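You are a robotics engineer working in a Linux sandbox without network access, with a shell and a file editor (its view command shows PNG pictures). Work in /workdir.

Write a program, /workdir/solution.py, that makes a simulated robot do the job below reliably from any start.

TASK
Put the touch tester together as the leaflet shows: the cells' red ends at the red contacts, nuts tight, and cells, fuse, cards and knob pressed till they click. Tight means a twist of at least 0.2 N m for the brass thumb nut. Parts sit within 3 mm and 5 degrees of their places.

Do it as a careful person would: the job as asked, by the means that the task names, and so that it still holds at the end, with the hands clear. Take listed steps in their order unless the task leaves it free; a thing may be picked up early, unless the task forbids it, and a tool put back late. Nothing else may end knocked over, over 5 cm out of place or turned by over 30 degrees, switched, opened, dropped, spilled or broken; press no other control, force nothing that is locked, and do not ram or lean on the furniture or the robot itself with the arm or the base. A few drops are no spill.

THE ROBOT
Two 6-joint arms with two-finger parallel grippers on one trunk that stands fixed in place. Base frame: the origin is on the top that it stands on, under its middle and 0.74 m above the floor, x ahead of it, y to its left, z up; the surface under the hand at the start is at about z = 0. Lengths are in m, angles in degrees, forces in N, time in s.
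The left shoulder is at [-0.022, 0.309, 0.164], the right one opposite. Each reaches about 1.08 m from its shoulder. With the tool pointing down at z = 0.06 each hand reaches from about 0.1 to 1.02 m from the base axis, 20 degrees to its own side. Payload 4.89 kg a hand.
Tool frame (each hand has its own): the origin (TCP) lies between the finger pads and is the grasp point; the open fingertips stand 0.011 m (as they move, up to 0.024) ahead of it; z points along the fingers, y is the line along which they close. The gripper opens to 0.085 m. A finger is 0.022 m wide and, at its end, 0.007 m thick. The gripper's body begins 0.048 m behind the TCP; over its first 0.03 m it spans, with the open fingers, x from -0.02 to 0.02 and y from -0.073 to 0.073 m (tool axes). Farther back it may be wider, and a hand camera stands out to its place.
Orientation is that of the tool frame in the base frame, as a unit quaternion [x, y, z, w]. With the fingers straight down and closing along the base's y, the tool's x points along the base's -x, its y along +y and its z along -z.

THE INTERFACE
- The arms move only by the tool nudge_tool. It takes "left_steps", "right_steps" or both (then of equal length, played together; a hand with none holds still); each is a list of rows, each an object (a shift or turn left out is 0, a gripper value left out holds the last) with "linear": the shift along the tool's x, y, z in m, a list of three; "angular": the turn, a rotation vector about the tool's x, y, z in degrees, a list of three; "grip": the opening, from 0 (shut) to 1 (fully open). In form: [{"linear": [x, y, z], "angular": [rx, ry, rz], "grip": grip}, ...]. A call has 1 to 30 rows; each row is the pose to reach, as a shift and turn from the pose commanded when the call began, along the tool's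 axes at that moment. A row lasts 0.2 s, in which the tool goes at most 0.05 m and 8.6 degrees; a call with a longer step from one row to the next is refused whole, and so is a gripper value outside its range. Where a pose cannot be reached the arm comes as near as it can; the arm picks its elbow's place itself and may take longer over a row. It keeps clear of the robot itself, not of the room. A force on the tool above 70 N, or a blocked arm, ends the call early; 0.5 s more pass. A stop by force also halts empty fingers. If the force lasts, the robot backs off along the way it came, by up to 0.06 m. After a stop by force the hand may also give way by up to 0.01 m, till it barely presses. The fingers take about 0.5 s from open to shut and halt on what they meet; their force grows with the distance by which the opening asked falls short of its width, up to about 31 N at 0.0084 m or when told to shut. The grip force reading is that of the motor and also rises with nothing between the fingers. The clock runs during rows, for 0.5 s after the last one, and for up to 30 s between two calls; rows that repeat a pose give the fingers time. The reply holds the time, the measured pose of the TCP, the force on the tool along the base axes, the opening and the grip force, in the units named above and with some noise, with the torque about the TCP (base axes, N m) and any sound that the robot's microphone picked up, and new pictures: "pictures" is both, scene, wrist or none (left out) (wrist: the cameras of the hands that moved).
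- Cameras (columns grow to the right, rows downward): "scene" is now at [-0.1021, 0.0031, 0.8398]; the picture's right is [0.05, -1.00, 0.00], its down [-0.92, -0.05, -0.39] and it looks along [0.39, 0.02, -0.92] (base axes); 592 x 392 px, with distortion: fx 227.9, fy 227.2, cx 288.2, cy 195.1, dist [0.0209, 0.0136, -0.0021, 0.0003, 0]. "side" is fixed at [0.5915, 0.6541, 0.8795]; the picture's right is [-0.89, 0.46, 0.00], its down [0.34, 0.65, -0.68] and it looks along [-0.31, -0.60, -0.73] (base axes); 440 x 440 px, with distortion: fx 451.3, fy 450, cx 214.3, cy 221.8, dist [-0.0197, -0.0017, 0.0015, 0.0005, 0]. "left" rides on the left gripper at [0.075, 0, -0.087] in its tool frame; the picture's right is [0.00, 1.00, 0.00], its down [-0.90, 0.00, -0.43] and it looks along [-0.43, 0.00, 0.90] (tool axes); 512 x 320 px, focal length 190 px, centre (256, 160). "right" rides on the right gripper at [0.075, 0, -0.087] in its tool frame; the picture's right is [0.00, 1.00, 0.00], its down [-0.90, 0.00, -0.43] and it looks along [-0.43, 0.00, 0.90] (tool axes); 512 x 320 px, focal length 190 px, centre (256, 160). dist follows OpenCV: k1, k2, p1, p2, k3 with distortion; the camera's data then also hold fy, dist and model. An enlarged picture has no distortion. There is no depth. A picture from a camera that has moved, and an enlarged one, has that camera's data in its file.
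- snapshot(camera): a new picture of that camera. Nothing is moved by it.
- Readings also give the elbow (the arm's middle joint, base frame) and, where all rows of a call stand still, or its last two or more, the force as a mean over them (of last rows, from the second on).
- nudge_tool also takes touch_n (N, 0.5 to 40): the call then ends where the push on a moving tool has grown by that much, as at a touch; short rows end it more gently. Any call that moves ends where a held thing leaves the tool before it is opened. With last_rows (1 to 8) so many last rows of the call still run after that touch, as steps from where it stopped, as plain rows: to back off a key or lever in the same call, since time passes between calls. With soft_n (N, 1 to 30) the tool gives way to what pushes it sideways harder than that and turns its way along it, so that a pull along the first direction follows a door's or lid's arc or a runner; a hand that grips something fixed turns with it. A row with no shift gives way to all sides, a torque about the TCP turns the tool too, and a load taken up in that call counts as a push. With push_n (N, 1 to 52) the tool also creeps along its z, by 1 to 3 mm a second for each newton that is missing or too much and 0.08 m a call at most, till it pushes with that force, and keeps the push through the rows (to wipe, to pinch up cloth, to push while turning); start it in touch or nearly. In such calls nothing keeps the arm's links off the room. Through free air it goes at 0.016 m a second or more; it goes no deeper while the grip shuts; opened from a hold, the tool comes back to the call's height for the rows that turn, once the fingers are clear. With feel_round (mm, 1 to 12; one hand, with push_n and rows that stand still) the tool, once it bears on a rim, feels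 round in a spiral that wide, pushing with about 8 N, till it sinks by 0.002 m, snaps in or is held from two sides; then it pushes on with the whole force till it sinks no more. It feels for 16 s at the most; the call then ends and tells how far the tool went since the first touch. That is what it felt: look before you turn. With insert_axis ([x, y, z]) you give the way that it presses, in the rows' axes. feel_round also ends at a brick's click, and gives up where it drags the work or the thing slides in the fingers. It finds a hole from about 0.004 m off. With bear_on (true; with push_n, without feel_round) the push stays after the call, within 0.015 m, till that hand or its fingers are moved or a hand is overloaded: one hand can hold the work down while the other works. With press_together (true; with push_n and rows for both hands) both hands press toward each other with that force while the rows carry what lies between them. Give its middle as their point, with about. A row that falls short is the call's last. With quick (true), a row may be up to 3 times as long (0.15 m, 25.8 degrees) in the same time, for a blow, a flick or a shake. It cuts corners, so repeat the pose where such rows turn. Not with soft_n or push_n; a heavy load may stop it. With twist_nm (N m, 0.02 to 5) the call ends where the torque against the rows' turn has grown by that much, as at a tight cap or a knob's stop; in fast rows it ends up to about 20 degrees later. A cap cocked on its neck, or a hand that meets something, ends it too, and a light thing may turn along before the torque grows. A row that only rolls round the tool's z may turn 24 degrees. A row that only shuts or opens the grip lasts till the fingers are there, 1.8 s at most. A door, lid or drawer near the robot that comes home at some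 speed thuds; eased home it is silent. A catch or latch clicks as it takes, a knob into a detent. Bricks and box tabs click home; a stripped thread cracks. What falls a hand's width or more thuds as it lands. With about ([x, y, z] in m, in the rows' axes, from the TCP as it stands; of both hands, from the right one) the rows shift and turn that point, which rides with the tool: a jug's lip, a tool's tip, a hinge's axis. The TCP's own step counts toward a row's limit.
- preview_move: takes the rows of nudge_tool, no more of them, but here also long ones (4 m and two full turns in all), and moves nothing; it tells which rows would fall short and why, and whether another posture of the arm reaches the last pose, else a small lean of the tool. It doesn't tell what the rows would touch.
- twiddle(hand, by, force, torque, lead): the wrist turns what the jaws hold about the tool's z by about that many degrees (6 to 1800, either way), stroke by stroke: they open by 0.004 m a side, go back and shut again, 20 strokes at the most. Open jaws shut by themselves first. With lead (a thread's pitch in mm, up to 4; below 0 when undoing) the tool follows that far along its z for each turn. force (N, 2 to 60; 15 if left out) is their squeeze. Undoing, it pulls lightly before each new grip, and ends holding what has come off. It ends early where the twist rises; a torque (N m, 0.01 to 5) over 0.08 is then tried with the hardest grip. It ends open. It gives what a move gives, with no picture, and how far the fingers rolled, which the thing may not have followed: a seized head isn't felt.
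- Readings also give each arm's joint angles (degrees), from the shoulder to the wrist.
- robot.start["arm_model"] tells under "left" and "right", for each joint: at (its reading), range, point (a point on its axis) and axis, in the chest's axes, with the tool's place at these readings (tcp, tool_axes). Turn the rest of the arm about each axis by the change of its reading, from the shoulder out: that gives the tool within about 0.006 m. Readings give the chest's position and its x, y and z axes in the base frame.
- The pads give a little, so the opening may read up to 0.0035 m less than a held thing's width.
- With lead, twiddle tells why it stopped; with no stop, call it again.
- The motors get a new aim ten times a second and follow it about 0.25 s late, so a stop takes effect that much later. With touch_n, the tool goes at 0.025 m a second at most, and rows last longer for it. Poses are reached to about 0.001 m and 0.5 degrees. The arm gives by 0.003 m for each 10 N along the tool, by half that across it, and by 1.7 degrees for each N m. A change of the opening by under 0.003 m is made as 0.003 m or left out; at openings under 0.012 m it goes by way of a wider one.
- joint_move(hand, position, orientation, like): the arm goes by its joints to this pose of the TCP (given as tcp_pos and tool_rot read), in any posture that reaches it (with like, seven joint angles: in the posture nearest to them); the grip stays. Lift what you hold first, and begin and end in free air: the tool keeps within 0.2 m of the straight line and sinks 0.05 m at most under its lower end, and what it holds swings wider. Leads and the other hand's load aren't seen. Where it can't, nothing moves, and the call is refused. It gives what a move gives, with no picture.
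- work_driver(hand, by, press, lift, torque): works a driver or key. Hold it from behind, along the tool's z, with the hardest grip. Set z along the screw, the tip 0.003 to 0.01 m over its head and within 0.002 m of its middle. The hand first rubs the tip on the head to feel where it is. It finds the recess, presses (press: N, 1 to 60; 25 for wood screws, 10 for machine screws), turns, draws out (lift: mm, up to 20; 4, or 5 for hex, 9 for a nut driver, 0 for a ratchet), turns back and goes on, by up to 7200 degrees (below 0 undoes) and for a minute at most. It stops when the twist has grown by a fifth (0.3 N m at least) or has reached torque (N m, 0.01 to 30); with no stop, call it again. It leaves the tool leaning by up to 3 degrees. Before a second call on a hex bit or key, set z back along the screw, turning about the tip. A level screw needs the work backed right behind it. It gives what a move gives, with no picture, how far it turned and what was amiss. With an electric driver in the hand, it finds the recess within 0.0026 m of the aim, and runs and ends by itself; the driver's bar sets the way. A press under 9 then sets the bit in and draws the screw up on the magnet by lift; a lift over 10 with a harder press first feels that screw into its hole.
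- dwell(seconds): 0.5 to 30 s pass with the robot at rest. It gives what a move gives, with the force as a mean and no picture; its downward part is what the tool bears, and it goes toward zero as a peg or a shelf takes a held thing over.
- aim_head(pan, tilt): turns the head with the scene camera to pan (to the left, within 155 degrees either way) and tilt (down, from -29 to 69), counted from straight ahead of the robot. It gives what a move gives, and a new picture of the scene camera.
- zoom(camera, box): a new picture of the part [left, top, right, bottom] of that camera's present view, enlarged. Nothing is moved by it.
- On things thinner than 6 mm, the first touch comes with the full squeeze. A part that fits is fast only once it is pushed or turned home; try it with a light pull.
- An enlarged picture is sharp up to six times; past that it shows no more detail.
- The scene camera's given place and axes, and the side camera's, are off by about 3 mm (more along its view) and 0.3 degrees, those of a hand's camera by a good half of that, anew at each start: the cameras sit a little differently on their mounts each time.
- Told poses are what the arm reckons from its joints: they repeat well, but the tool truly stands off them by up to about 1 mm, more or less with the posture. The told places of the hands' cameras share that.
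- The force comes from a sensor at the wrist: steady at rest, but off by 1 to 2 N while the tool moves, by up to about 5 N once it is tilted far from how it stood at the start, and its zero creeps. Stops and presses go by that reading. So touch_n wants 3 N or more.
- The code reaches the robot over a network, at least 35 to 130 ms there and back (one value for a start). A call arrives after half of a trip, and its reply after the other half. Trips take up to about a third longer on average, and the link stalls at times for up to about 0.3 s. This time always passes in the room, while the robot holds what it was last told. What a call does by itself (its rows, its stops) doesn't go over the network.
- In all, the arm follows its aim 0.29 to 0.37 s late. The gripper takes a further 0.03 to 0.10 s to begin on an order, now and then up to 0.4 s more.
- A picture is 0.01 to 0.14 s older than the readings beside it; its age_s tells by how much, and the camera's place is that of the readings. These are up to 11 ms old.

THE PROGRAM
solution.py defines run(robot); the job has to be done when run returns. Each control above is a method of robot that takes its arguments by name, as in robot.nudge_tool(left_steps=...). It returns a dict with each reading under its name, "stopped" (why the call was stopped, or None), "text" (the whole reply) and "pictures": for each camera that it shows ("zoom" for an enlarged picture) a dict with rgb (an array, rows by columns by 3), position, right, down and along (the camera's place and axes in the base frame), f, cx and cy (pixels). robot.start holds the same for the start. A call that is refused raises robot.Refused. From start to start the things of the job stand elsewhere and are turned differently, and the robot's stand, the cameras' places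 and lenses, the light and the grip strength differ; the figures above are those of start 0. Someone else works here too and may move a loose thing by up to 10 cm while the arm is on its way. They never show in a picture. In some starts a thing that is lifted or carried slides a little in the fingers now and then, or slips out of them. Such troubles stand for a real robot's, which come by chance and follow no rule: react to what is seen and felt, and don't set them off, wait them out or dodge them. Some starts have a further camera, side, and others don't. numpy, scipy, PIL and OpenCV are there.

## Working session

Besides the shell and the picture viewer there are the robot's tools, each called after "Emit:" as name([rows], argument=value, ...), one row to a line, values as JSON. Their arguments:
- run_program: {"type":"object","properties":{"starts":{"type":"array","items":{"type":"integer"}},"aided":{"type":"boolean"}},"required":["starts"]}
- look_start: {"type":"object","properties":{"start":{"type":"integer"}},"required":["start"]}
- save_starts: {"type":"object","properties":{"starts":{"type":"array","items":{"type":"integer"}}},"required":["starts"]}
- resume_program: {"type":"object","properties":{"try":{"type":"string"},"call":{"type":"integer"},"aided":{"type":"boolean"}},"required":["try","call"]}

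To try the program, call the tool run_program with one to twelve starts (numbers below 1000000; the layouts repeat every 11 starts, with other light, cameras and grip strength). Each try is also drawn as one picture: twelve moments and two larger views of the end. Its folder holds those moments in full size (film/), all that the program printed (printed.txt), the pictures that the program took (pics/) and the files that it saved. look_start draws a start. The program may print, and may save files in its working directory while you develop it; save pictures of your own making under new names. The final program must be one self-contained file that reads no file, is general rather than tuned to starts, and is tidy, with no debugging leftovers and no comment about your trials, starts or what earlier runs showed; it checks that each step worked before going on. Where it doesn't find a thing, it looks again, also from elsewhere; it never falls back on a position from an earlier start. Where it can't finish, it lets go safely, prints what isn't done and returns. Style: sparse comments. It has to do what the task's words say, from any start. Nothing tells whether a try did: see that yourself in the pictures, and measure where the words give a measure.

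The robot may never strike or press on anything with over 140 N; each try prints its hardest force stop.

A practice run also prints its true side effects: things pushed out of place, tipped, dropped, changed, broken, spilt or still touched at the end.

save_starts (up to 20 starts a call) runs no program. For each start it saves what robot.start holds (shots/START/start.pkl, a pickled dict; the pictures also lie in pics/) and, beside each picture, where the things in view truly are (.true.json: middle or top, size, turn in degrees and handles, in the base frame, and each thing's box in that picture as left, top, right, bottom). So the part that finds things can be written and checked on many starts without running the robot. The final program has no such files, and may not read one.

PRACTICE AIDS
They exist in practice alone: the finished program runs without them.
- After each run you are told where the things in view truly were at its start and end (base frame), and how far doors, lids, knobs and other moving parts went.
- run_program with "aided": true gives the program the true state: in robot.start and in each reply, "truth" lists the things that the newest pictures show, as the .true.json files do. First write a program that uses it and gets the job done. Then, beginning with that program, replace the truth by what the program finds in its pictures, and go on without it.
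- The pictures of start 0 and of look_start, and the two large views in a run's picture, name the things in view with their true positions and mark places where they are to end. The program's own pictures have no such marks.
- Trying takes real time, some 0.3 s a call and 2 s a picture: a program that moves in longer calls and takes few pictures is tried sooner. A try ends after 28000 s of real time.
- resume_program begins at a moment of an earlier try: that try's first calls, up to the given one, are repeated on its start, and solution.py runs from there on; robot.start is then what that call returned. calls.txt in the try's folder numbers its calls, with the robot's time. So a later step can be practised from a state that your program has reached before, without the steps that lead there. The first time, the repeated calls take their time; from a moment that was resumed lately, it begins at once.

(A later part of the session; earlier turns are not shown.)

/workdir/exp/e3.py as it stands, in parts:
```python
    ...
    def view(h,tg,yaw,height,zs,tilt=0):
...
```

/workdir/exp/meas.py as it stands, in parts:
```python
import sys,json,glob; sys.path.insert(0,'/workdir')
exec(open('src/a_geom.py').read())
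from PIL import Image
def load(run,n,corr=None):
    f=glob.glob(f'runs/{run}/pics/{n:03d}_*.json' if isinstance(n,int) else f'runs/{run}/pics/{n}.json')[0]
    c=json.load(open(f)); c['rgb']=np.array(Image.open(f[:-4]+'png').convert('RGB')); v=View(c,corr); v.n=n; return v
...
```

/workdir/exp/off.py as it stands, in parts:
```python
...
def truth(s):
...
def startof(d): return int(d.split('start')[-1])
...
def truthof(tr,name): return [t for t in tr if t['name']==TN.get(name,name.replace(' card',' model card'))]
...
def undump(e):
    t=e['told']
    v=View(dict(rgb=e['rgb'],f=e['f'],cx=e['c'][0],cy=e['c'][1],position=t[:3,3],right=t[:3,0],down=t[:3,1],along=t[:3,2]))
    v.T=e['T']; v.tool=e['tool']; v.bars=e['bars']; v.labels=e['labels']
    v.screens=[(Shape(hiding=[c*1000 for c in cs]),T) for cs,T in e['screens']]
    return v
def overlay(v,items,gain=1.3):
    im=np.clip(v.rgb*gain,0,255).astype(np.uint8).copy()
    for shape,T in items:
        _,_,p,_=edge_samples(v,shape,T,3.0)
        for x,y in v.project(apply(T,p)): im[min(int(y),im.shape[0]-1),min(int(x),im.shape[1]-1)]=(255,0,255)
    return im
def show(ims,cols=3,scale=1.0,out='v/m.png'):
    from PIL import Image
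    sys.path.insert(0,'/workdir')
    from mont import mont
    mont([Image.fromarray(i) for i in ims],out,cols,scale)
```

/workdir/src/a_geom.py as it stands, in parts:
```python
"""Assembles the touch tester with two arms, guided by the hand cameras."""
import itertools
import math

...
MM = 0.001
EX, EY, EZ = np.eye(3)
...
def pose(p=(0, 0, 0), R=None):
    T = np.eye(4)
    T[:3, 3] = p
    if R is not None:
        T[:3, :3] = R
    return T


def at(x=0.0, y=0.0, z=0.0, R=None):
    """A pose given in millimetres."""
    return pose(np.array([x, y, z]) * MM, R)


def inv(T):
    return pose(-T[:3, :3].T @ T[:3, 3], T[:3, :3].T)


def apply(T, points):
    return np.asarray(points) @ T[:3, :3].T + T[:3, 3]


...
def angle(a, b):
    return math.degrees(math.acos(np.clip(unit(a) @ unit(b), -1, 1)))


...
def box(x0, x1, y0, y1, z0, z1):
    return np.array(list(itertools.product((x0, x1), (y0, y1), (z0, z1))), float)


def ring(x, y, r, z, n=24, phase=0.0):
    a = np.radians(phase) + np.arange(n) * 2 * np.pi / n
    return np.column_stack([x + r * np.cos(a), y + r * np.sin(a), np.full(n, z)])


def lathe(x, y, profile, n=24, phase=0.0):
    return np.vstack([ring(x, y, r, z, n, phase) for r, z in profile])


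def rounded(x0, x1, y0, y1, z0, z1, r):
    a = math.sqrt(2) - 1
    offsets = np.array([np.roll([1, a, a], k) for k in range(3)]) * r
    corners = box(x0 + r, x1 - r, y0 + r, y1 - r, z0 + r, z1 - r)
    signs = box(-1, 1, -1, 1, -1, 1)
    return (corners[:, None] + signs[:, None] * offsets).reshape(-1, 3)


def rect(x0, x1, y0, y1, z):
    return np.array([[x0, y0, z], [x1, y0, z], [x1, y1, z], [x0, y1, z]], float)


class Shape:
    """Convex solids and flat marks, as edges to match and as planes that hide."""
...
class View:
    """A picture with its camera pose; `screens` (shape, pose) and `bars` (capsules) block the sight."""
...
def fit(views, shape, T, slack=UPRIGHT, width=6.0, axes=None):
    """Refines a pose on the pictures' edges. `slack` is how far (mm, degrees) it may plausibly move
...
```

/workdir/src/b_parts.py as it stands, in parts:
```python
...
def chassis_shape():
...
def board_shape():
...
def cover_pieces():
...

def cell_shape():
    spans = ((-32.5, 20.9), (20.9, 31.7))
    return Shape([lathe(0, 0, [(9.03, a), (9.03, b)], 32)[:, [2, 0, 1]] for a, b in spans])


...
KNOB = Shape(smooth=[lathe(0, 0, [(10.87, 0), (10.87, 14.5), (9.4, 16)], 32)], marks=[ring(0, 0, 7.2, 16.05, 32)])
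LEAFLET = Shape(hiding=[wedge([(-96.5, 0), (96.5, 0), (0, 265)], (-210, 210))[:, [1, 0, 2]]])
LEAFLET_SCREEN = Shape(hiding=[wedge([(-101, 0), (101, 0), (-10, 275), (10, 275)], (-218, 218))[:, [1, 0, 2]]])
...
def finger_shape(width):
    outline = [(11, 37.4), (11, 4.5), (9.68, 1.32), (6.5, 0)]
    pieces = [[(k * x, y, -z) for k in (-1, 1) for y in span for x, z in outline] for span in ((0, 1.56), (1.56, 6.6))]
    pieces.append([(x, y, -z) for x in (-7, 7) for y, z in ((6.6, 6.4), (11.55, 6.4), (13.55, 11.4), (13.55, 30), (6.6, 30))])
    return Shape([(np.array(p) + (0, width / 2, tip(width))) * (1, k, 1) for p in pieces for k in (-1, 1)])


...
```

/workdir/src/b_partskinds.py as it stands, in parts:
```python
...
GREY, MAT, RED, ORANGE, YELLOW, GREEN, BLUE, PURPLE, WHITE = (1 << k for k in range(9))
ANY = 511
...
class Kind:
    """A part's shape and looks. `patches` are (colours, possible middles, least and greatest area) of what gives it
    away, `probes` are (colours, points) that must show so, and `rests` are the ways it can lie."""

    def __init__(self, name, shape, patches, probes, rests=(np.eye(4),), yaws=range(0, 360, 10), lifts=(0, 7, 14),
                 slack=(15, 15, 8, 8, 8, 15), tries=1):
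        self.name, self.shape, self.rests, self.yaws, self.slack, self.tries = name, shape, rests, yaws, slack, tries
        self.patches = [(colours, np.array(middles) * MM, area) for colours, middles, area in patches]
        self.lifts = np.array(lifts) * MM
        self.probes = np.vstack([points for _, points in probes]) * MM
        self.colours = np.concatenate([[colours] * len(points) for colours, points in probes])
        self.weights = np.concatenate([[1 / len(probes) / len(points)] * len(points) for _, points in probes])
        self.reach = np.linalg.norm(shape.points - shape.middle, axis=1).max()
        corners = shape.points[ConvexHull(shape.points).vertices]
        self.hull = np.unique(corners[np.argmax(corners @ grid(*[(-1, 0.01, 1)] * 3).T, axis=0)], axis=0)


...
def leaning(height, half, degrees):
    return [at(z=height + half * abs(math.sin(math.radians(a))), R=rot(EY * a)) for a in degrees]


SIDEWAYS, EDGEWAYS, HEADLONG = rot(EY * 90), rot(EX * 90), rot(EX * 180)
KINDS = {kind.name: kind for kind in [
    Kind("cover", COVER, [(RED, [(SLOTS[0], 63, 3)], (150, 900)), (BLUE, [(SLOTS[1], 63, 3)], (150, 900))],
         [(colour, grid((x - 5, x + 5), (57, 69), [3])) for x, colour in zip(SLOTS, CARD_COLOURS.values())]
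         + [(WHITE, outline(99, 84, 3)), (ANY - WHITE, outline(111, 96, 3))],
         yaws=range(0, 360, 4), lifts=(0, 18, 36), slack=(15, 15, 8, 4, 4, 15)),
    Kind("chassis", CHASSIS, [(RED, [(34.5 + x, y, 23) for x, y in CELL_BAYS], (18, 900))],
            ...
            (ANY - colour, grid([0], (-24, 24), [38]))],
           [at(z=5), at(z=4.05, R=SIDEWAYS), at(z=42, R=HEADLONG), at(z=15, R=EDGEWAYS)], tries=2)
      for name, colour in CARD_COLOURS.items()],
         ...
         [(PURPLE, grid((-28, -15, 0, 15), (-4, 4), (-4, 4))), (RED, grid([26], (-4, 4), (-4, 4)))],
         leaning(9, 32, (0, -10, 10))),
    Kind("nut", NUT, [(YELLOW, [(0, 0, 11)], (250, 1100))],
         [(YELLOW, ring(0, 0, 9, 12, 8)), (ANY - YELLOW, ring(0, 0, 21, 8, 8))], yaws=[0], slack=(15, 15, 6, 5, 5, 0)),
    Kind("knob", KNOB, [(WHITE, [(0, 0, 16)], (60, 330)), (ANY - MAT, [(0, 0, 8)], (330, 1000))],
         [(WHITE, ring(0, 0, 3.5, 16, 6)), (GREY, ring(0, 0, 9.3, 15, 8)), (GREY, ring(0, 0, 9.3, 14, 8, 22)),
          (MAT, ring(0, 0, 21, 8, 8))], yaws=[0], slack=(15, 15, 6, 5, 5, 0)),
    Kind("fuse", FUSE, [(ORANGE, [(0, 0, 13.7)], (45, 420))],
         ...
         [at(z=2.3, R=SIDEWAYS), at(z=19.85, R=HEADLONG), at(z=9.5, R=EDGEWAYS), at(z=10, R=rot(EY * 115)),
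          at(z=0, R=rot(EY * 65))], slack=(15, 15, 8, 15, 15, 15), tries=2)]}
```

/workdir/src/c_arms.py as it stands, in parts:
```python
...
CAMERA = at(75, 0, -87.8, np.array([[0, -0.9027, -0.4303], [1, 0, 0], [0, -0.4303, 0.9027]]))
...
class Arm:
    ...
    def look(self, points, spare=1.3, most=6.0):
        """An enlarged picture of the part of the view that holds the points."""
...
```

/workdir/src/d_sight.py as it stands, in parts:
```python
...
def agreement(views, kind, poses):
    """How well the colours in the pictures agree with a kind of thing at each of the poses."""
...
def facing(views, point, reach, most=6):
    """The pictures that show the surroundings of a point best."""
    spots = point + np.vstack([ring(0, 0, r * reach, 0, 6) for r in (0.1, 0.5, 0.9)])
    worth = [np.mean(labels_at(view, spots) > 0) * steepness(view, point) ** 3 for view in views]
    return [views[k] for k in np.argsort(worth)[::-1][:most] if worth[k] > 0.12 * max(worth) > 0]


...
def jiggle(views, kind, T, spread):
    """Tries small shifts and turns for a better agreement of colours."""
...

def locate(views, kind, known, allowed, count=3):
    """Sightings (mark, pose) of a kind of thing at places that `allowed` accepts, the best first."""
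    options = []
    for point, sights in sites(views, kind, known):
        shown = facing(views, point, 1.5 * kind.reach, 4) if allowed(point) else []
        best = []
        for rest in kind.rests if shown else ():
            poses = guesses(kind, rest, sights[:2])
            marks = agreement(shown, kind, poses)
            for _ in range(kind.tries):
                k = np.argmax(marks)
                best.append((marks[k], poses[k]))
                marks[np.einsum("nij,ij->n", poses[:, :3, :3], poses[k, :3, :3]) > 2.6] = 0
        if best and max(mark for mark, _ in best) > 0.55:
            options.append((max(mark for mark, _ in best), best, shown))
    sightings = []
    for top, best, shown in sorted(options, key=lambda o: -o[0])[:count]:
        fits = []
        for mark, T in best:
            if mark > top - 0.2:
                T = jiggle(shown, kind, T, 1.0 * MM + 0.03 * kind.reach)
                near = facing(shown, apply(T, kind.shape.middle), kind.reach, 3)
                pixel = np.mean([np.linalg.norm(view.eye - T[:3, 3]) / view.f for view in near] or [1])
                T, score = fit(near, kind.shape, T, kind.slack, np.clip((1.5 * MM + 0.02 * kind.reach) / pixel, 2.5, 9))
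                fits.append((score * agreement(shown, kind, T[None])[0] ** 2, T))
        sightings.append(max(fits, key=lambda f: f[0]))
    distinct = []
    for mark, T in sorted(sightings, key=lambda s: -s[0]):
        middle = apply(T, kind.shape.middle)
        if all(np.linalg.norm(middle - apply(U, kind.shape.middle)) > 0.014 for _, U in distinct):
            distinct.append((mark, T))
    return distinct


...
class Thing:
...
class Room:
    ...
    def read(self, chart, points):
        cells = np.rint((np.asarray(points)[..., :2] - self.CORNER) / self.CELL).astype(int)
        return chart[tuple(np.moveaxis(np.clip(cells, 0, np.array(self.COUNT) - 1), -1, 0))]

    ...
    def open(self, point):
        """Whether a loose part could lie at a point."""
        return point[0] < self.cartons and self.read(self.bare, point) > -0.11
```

View /workdir/v/m.png

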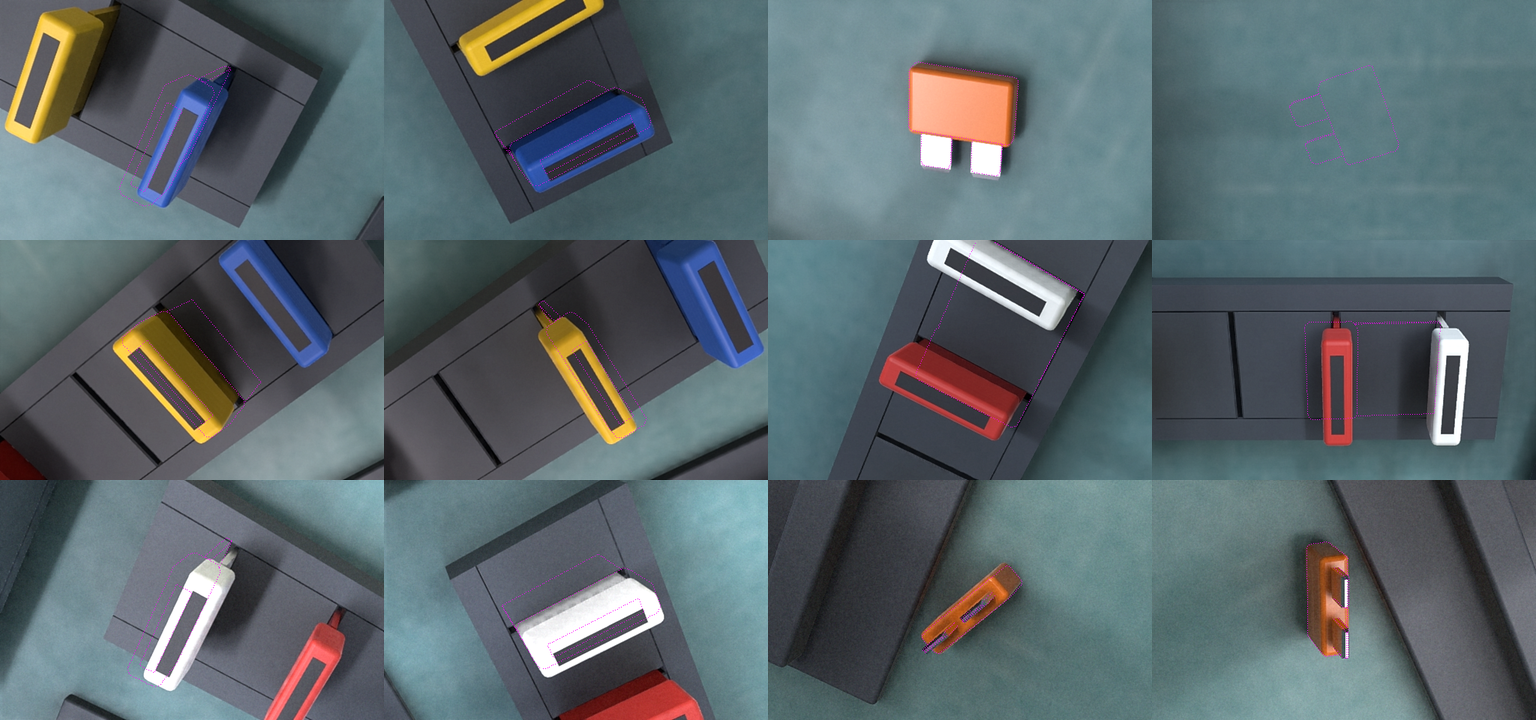

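```bash
cd /workdir && python - <<'EOF'
s=open('src/a_geom.py').read()
s=s.replace("import itertools\n","import copy\nimport itertools\n")
open('src/a_geom.py','w').write(s)

s=open('src/b_parts.py').read()
a=s.index("def cell_shape():"); b=s.index("LEAFLET = ")
s=s[:a]+'''def cell_piece(start, end):
    return lathe(0, 0, [(9.03, start), (9.03, end)], 32)[:, [2, 0, 1]]


def fuse_blades():
    blade = np.vstack([rect(-t, t, -w, w, z) for t, w, z in ((0.4, 2.8, 7.7), (0.4, 2.8, 1.1), (0.12, 2.35, 0))])
    return [blade + (0, y, 0) for y in (-4.73, 4.73)]


def card_shape(foot):
    return Shape([box(-0.85, 0.85, -15, 15, foot, 26.5)], [rect(-1.82, 1.82, -11, 11, 42.05)], [CARD_HEAD])


FUSE_BODY = rounded(-2.3, 2.3, -9.5, 9.5, 7.65, 19.85, 1)
CARD_HEAD = rounded(-4.05, 4.05, -15, 15, 26, 42, 1.9)
NUT_DISC = lathe(0, 0, [(12.7, 6.5), (12.7, 13.3), (12.2, 14)], 32)
KNOB_BODY = lathe(0, 0, [(10.87, 0), (10.87, 14.5), (9.4, 16)], 32)
CHASSIS = chassis_shape()
BOARD = board_shape()
COVER = Shape(*cover_pieces())
CELL = Shape([cell_piece(-32.5, 20.9), cell_piece(20.9, 31.7)])
FUSE = Shape(fuse_blades(), smooth=[FUSE_BODY])
CARD = card_shape(0)
NUT = Shape(marks=[ring(0, 0, r, 14.05, 32) for r in (3.4, 12.2)], hiding=[NUT_DISC, lathe(0, 0, [(7, 0), (7, 7)])])
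KNOB = Shape(smooth=[KNOB_BODY], marks=[ring(0, 0, 7.2, 16.05, 32)])
'''+s[b:]
open('src/b_parts.py','w').write(s)

s=open('src/b_partskinds.py').read()
s=s.replace('''`probes` are (colours, points) that must show so, and `rests` are the ways it can lie."""''','''`probes` are (colours, points) that must show so, and `rests` are the ways it can lie. `core` is a piece
    of one colour, and `standing` what shows of it when it stands in a slot."""''')
s=s.replace("slack=(15, 15, 8, 8, 8, 15), tries=1):","slack=(15, 15, 8, 8, 8, 15), tries=1, core=None, standing=None):")
s=s.replace("        self.lifts = np.array(lifts) * MM\n","        self.lifts = np.array(lifts) * MM\n        self.core = core and (core[0], Shape(smooth=[core[1]]))\n        self.standing = standing or shape\n")
s=s.replace("at(z=15, R=EDGEWAYS)], tries=2)","at(z=15, R=EDGEWAYS)], tries=2,\n           core=(colour, CARD_HEAD), standing=card_shape(14))")
s=s.replace("leaning(9, 32, (0, -10, 10))),","leaning(9, 32, (0, -10, 10)), core=(PURPLE | RED, cell_piece(-32.5, 31.7))),")
s=s.replace("(ANY - YELLOW, ring(0, 0, 21, 8, 8))], yaws=[0], slack=(15, 15, 6, 5, 5, 0)),","(ANY - YELLOW, ring(0, 0, 21, 8, 8))], yaws=[0],\n         slack=(15, 15, 6, 5, 5, 0), core=(YELLOW, lathe(0, 0, [(12.5, 13), (12.5, 14)]))),")
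s=s.replace("[(YELLOW, [(0, 0, 11)], (250, 1100))]","[(YELLOW, [(0, 0, 13)], (250, 1100))]").replace("(YELLOW, ring(0, 0, 9, 12, 8))","(YELLOW, ring(0, 0, 9, 14, 8))")
s=s.replace("(MAT, ring(0, 0, 21, 8, 8))], yaws=[0], slack=(15, 15, 6, 5, 5, 0)),","(MAT, ring(0, 0, 21, 8, 8))], yaws=[0], slack=(15, 15, 6, 5, 5, 0), core=(ANY - MAT, KNOB_BODY)),")
s=s.replace("slack=(15, 15, 8, 15, 15, 15), tries=2)]}","slack=(15, 15, 8, 15, 15, 15), tries=2, core=(ORANGE, FUSE_BODY))]}")
open('src/b_partskinds.py','w').write(s)

s=open('src/d_sight.py').read()
a=s.index("    sightings = []\n"); b=s.index("    distinct = []")
s=s[:a]+'''    sightings = []
    for top, best, shown in sorted(options, key=lambda o: -o[0])[:count]:
        fits = []
        for _, T in sorted((b for b in best if b[0] > top - 0.2), key=lambda b: -b[0])[:5]:
            T = jiggle(shown, kind, T, 1.0 * MM + 0.03 * kind.reach)
            near = facing(shown, apply(T, kind.shape.middle), kind.reach, 3)
            T, score = refine(near, kind, T, kind.slack, 1.5 * MM + 0.02 * kind.reach)
            fits.append((score * agreement(shown, kind, T[None])[0] ** 2, T))
        sightings.append(max(fits, key=lambda f: f[0]))
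'''+s[b:]
s=s.replace('''def locate(''','''def silhouette(view, colours):
    """The picture reduced to its filled patches of some colours."""
    patches = cv2.findContours((view.labels & colours > 0).astype(np.uint8), cv2.RETR_EXTERNAL, cv2.CHAIN_APPROX_NONE)[0]
    filled = cv2.drawContours(np.zeros(view.rgb.shape, np.uint8), patches, -1, (5, 5, 5), -1)
    plain = copy.copy(view)
    plain.tone = cv2.GaussianBlur(filled.astype(np.float32), (0, 0), 1.0)
    return plain


def refine(views, kind, T, slack, doubt, axes=None, shape=None):
    """Fits a pose that may be off by `doubt`, both directly and by way of the thing's silhouette."""
    if not views:
        return T, 0.0
    pixel = np.mean([np.linalg.norm(view.eye - apply(T, kind.shape.middle)) / view.f for view in views])
    shape = shape or (kind.standing if T[2, 2] > 0.9 else kind.shape)
    fits = [fit(views, shape, T, slack, np.clip(doubt / pixel, 2.5, 10), axes)]
    if kind.core:
        colours, core = kind.core
        rough = fit([silhouette(view, colours) for view in views], core, T, slack, max(2 * doubt / pixel, 3), axes)[0]
        fits.append(fit(views, shape, rough, slack, np.clip(0.6 * MM / pixel, 2, 5), axes))
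    return max(fits, key=lambda f: f[1])


def locate(''')
open('src/d_sight.py','w').write(s)
EOF
cat > exp/p4.py <<'EOF'
exec(open('/workdir/exp/off.py').read())
import collections
runs=sorted(glob.glob('runs/01[12]_start*'))[int(sys.argv[1])::2]
res=[]
for d in runs:
    D=pickle.load(open(d+'/look.pkl','rb')); tr=truth(startof(d))
    things=[Thing(KINDS[n],T0) for n,T0,_,_ in D['close']]
    for th,(name,T0,T,vs) in zip(things,D['close']):
        if len(sys.argv)>2 and not any(k in name for k in sys.argv[2].split(',')): continue
        vs=[undump(e) for e in vs]; kind=th.kind; t0=time.time()
        f=locate(vs,kind,[t for t in things if t is not th],lambda p:np.linalg.norm((p-th.middle)[:2])<kind.reach+0.02,2)
        if not f: print(d,name,'none'); continue
        m,T=f[0]; c=apply(T,kind.shape.middle); t=min(truthof(tr,name),key=lambda t:np.linalg.norm(c-t['centre']))
        tilt=angle(T[:3,2],EZ)-t['tilt'] if name!='cell' else angle(T[:3,0],EZ)-90
        res.append((d,name,m,min(agreement([v],kind,T[None])[0] for v in vs),(c-t['centre'])*1000,tilt,time.time()-t0,T))
pickle.dump(res,open(f'/tmp/r{sys.argv[1]}.pkl','wb'))
EOF
cat > exp/p5.py <<'EOF'
import pickle,numpy as np,collections
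R=pickle.load(open('/tmp/r0.pkl','rb'))+pickle.load(open('/tmp/r1.pkl','rb'))
G=collections.defaultdict(list)
for r in R: G[r[1].split()[-1]].append(r)
for k,g in G.items():
    e=np.array([r[4] for r in g])
    print(f'{k:8s} mark',np.percentile([r[2] for r in g],[0,15,50]).round(2),'agr',np.percentile([r[3] for r in g],[0,15,50]).round(2),'err mean',e.mean(0).round(1),'sd',e.std(0).round(1),'tilt',np.percentile(np.abs([r[5] for r in g]),[50,90,100]).round(1),'t',round(np.mean([r[6] for r in g]),1))
    for r in g:
        if np.abs(r[4]).max()>2.4 or r[2]<0.3: print('      ',r[0][5:],r[1],round(r[2],2),round(r[3],2),r[4].round(1),round(r[5],1))
EOF
python exp/p4.py 0 & python exp/p4.py 1; wait; python exp/p5.py
```

```text
runs/011_start7 white card none
cell     mark [0.5  0.53 0.62] agr [0.74 0.74 0.86] err mean [-0.2 -0.2  0.4] sd [0.8 0.7 1.9] tilt [0.4 1.6 5.1] t 0.4
       012_start13 cell 0.67 0.98 [1.3 0.2 5.9] -0.4
       012_start13 cell 0.62 0.98 [ 0.5 -0.6  6.3] 0.2
board    mark [0.34 0.38 0.48] agr [0.52 0.64 0.78] err mean [0.  0.1 0.7] sd [0.4 0.5 1.9] tilt [0.1 0.4 0.6] t 0.4
       012_start13 board 0.34 0.62 [0.6 0.3 6.4] -0.0
card     mark [0.45 0.58 0.67] agr [0.6  0.76 0.82] err mean [ 0.1 -0.1  0.7] sd [0.4 0.4 1.9] tilt [0.2 0.4 0.6] t 0.6
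       012_start13 blue card 0.67 0.87 [0.2 0.  5.9] 0.2
       012_start13 yellow card 0.65 0.76 [ 0.6 -0.1  6.5] -0.1
       012_start13 red card 0.52 0.76 [0.  0.  6.4] 0.3
       012_start13 white card 0.64 0.85 [ 0.7 -0.2  6.6] -0.4
fuse     mark [0.13 0.41 0.7 ] agr [0.34 0.79 0.93] err mean [-0.6  0.5  0. ] sd [1.8 1.2 2.6] tilt [ 1.4  9.2 99.1] t 0.6
       012_start11 fuse 0.13 0.73 [-6.1  4.  -5.6] -99.1
       012_start13 fuse 0.72 0.96 [-0.3 -0.4  6.2] -0.9
       012_start19 fuse 0.18 0.34 [ 0.3  0.3 -0.9] -5.3
chassis  mark [0.48 0.5  0.55] agr [0.79 0.8  0.86] err mean [ 0.1  0.4 -0.6] sd [0.4 0.6 0.4] tilt [0.1 0.2 0.3] t 0.3
cover    mark [0.86 0.88 0.89] agr [0.91 0.94 0.94] err mean [ 0.  -0.1 -0.3] sd [0.6 0.8 0.6] tilt [0.1 0.3 0.5] t 0.2
nut      mark [0.4  0.44 0.5 ] agr [0.8  0.98 0.98] err mean [-0.1 -0.1 -0.2] sd [0.8 0.8 0.6] tilt [2.8 4.9 6.9] t 0.1
knob     mark [0.39 0.45 0.61] agr [0.97 0.98 0.98] err mean [-0.1 -0.2 -0.1] sd [0.4 1.  0.7] tilt [1.5 2.4 3.6] t 0.1
```

```bash
cd /workdir && sed -i 's/key=lambda b: -b\[0\])\[:5\]:/key=lambda b: -b[0]):/' src/d_sight.py && cat > exp/k1.py <<'EOF'
exec(open('/workdir/exp/off.py').read())
from PIL import Image
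def vw(f):
    j=json.load(open(f[:-4]+'.json')); j['rgb']=np.array(Image.open(f).convert('RGB')); return View(j)
def cal(d,h):
    fs=sorted(glob.glob(d+'/pics/*_zoom.png'))[5*h:5*h+5]
    vs=[vw(f) for f in fs]
    for v in vs: v.T=CAMERA
    return vs,[finger_shape(w) for w in (85.3,85.3,50,50,14)]
if __name__=='__main__':
  for d in sys.argv[1:]:
    for h in (0,1):
        vs,shapes=cal('runs/'+d,h); out=[]
        for g in [(0,0,0),(0,2,0),(0,-2,0),(2.5,0,0),(-2.5,0,0),(0,0,4),(0,0,-4),(0,0,8),(0,0,-8)]:
            T,s=fit(vs,shapes,pose(CAMERA[:3,:3]@np.array(g)*MM),(4,4,4,.2,.2,.2),12)
            c=inv(CAMERA)@inv(T)@CAMERA
            out.append((round(s,2),tuple((c[:3,3]*1000).round(1).tolist())))
        print(d,h,sorted(set(out))[::-1][:4])
        if d.endswith('13') and h==1:
            T=max((fit(vs,shapes,pose(CAMERA[:3,:3]@np.array((0,0,g))*MM),(4,4,4,.2,.2,.2),12) for g in (-8,-4,0,4,8)),key=lambda f:f[1])[0]
            show([overlay(v,[(s,T)],2.0) for v,s in zip(vs,shapes)][::2],3)
EOF
python exp/k1.py 012_start13 012_start11 012_start12 012_start15
```

```text
012_start13 0 [(0.57, (1.8, 0.8, 3.9)), (0.23, (-0.6, 0.4, -3.0)), (0.15, (0.0, 0.9, -5.5))]
012_start13 1 [(0.63, (-1.1, 0.8, 6.5)), (0.63, (-1.1, 0.7, 6.6)), (0.62, (-1.1, 0.8, 6.5)), (0.45, (-0.9, 1.0, 5.6))]
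012_start11 0 [(0.54, (-1.5, 1.1, 1.8)), (0.48, (-1.4, -0.7, 4.8)), (0.27, (-0.5, 3.0, -4.3)), (0.17, (0.9, -0.3, -3.1))]
012_start11 1 [(0.62, (-0.3, -1.4, -2.2)), (0.45, (-0.4, -0.6, -4.2)), (0.21, (1.3, 0.1, 1.3)), (0.21, (-2.1, 0.6, 2.0))]
012_start12 0 [(0.57, (0.2, 1.4, 0.3)), (0.49, (0.4, -0.8, 4.5)), (0.24, (-0.5, -0.5, -0.6))]
012_start12 1 [(0.68, (-0.8, -0.1, 4.5)), (0.45, (-0.8, 1.5, 1.1)), (0.19, (1.4, -0.6, -2.2)), (0.19, (-0.4, 2.8, -3.4))]
012_start15 0 [(0.66, (2.4, -0.9, -1.8)), (0.65, (2.4, -0.9, -1.8)), (0.24, (0.2, -1.1, -9.3)), (0.2, (0.1, 0.9, 4.8))]
012_start15 1 [(0.64, (-1.7, -1.9, -1.1)), (0.44, (-1.7, -1.1, -3.1)), (0.18, (-0.8, 0.7, 7.2)), (0.17, (1.0, 1.0, 1.6))]
```

```bash
cd /workdir && wc -l src/*.py exp/*.py && cat build.sh
```

```text
   314 src/a_geom.py
   136 src/b_parts.py
    76 src/b_partskinds.py
   380 src/c_arms.py
   277 src/d_sight.py
    83 src/e_job.py
    41 exp/base.py
    15 exp/c1.py
    22 exp/c2.py
    35 exp/c3.py
    13 exp/dump.py
    22 exp/e1.py
    41 exp/e2.py
    40 exp/e3.py
    17 exp/e4.py
    32 exp/e5.py
    12 exp/e6.py
    35 exp/fitcol.py
    21 exp/k1.py
    28 exp/kin.py
    37 exp/m1.py
    12 exp/m1b.py
    53 exp/m2.py
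    29 exp/m3.py
    70 exp/meas.py
    66 exp/off.py
    20 exp/p1.py
    13 exp/p2.py
    10 exp/p3.py
    16 exp/p4.py
     9 exp/p5.py
    40 exp/tri.py
  2015 total
#!/bin/sh
# build.sh [extra files]  -> solution.py
cat src/[a-z]_*.py "$@" > solution.py && python -c "import ast;ast.parse(open('solution.py').read())" && wc -l solution.py
```

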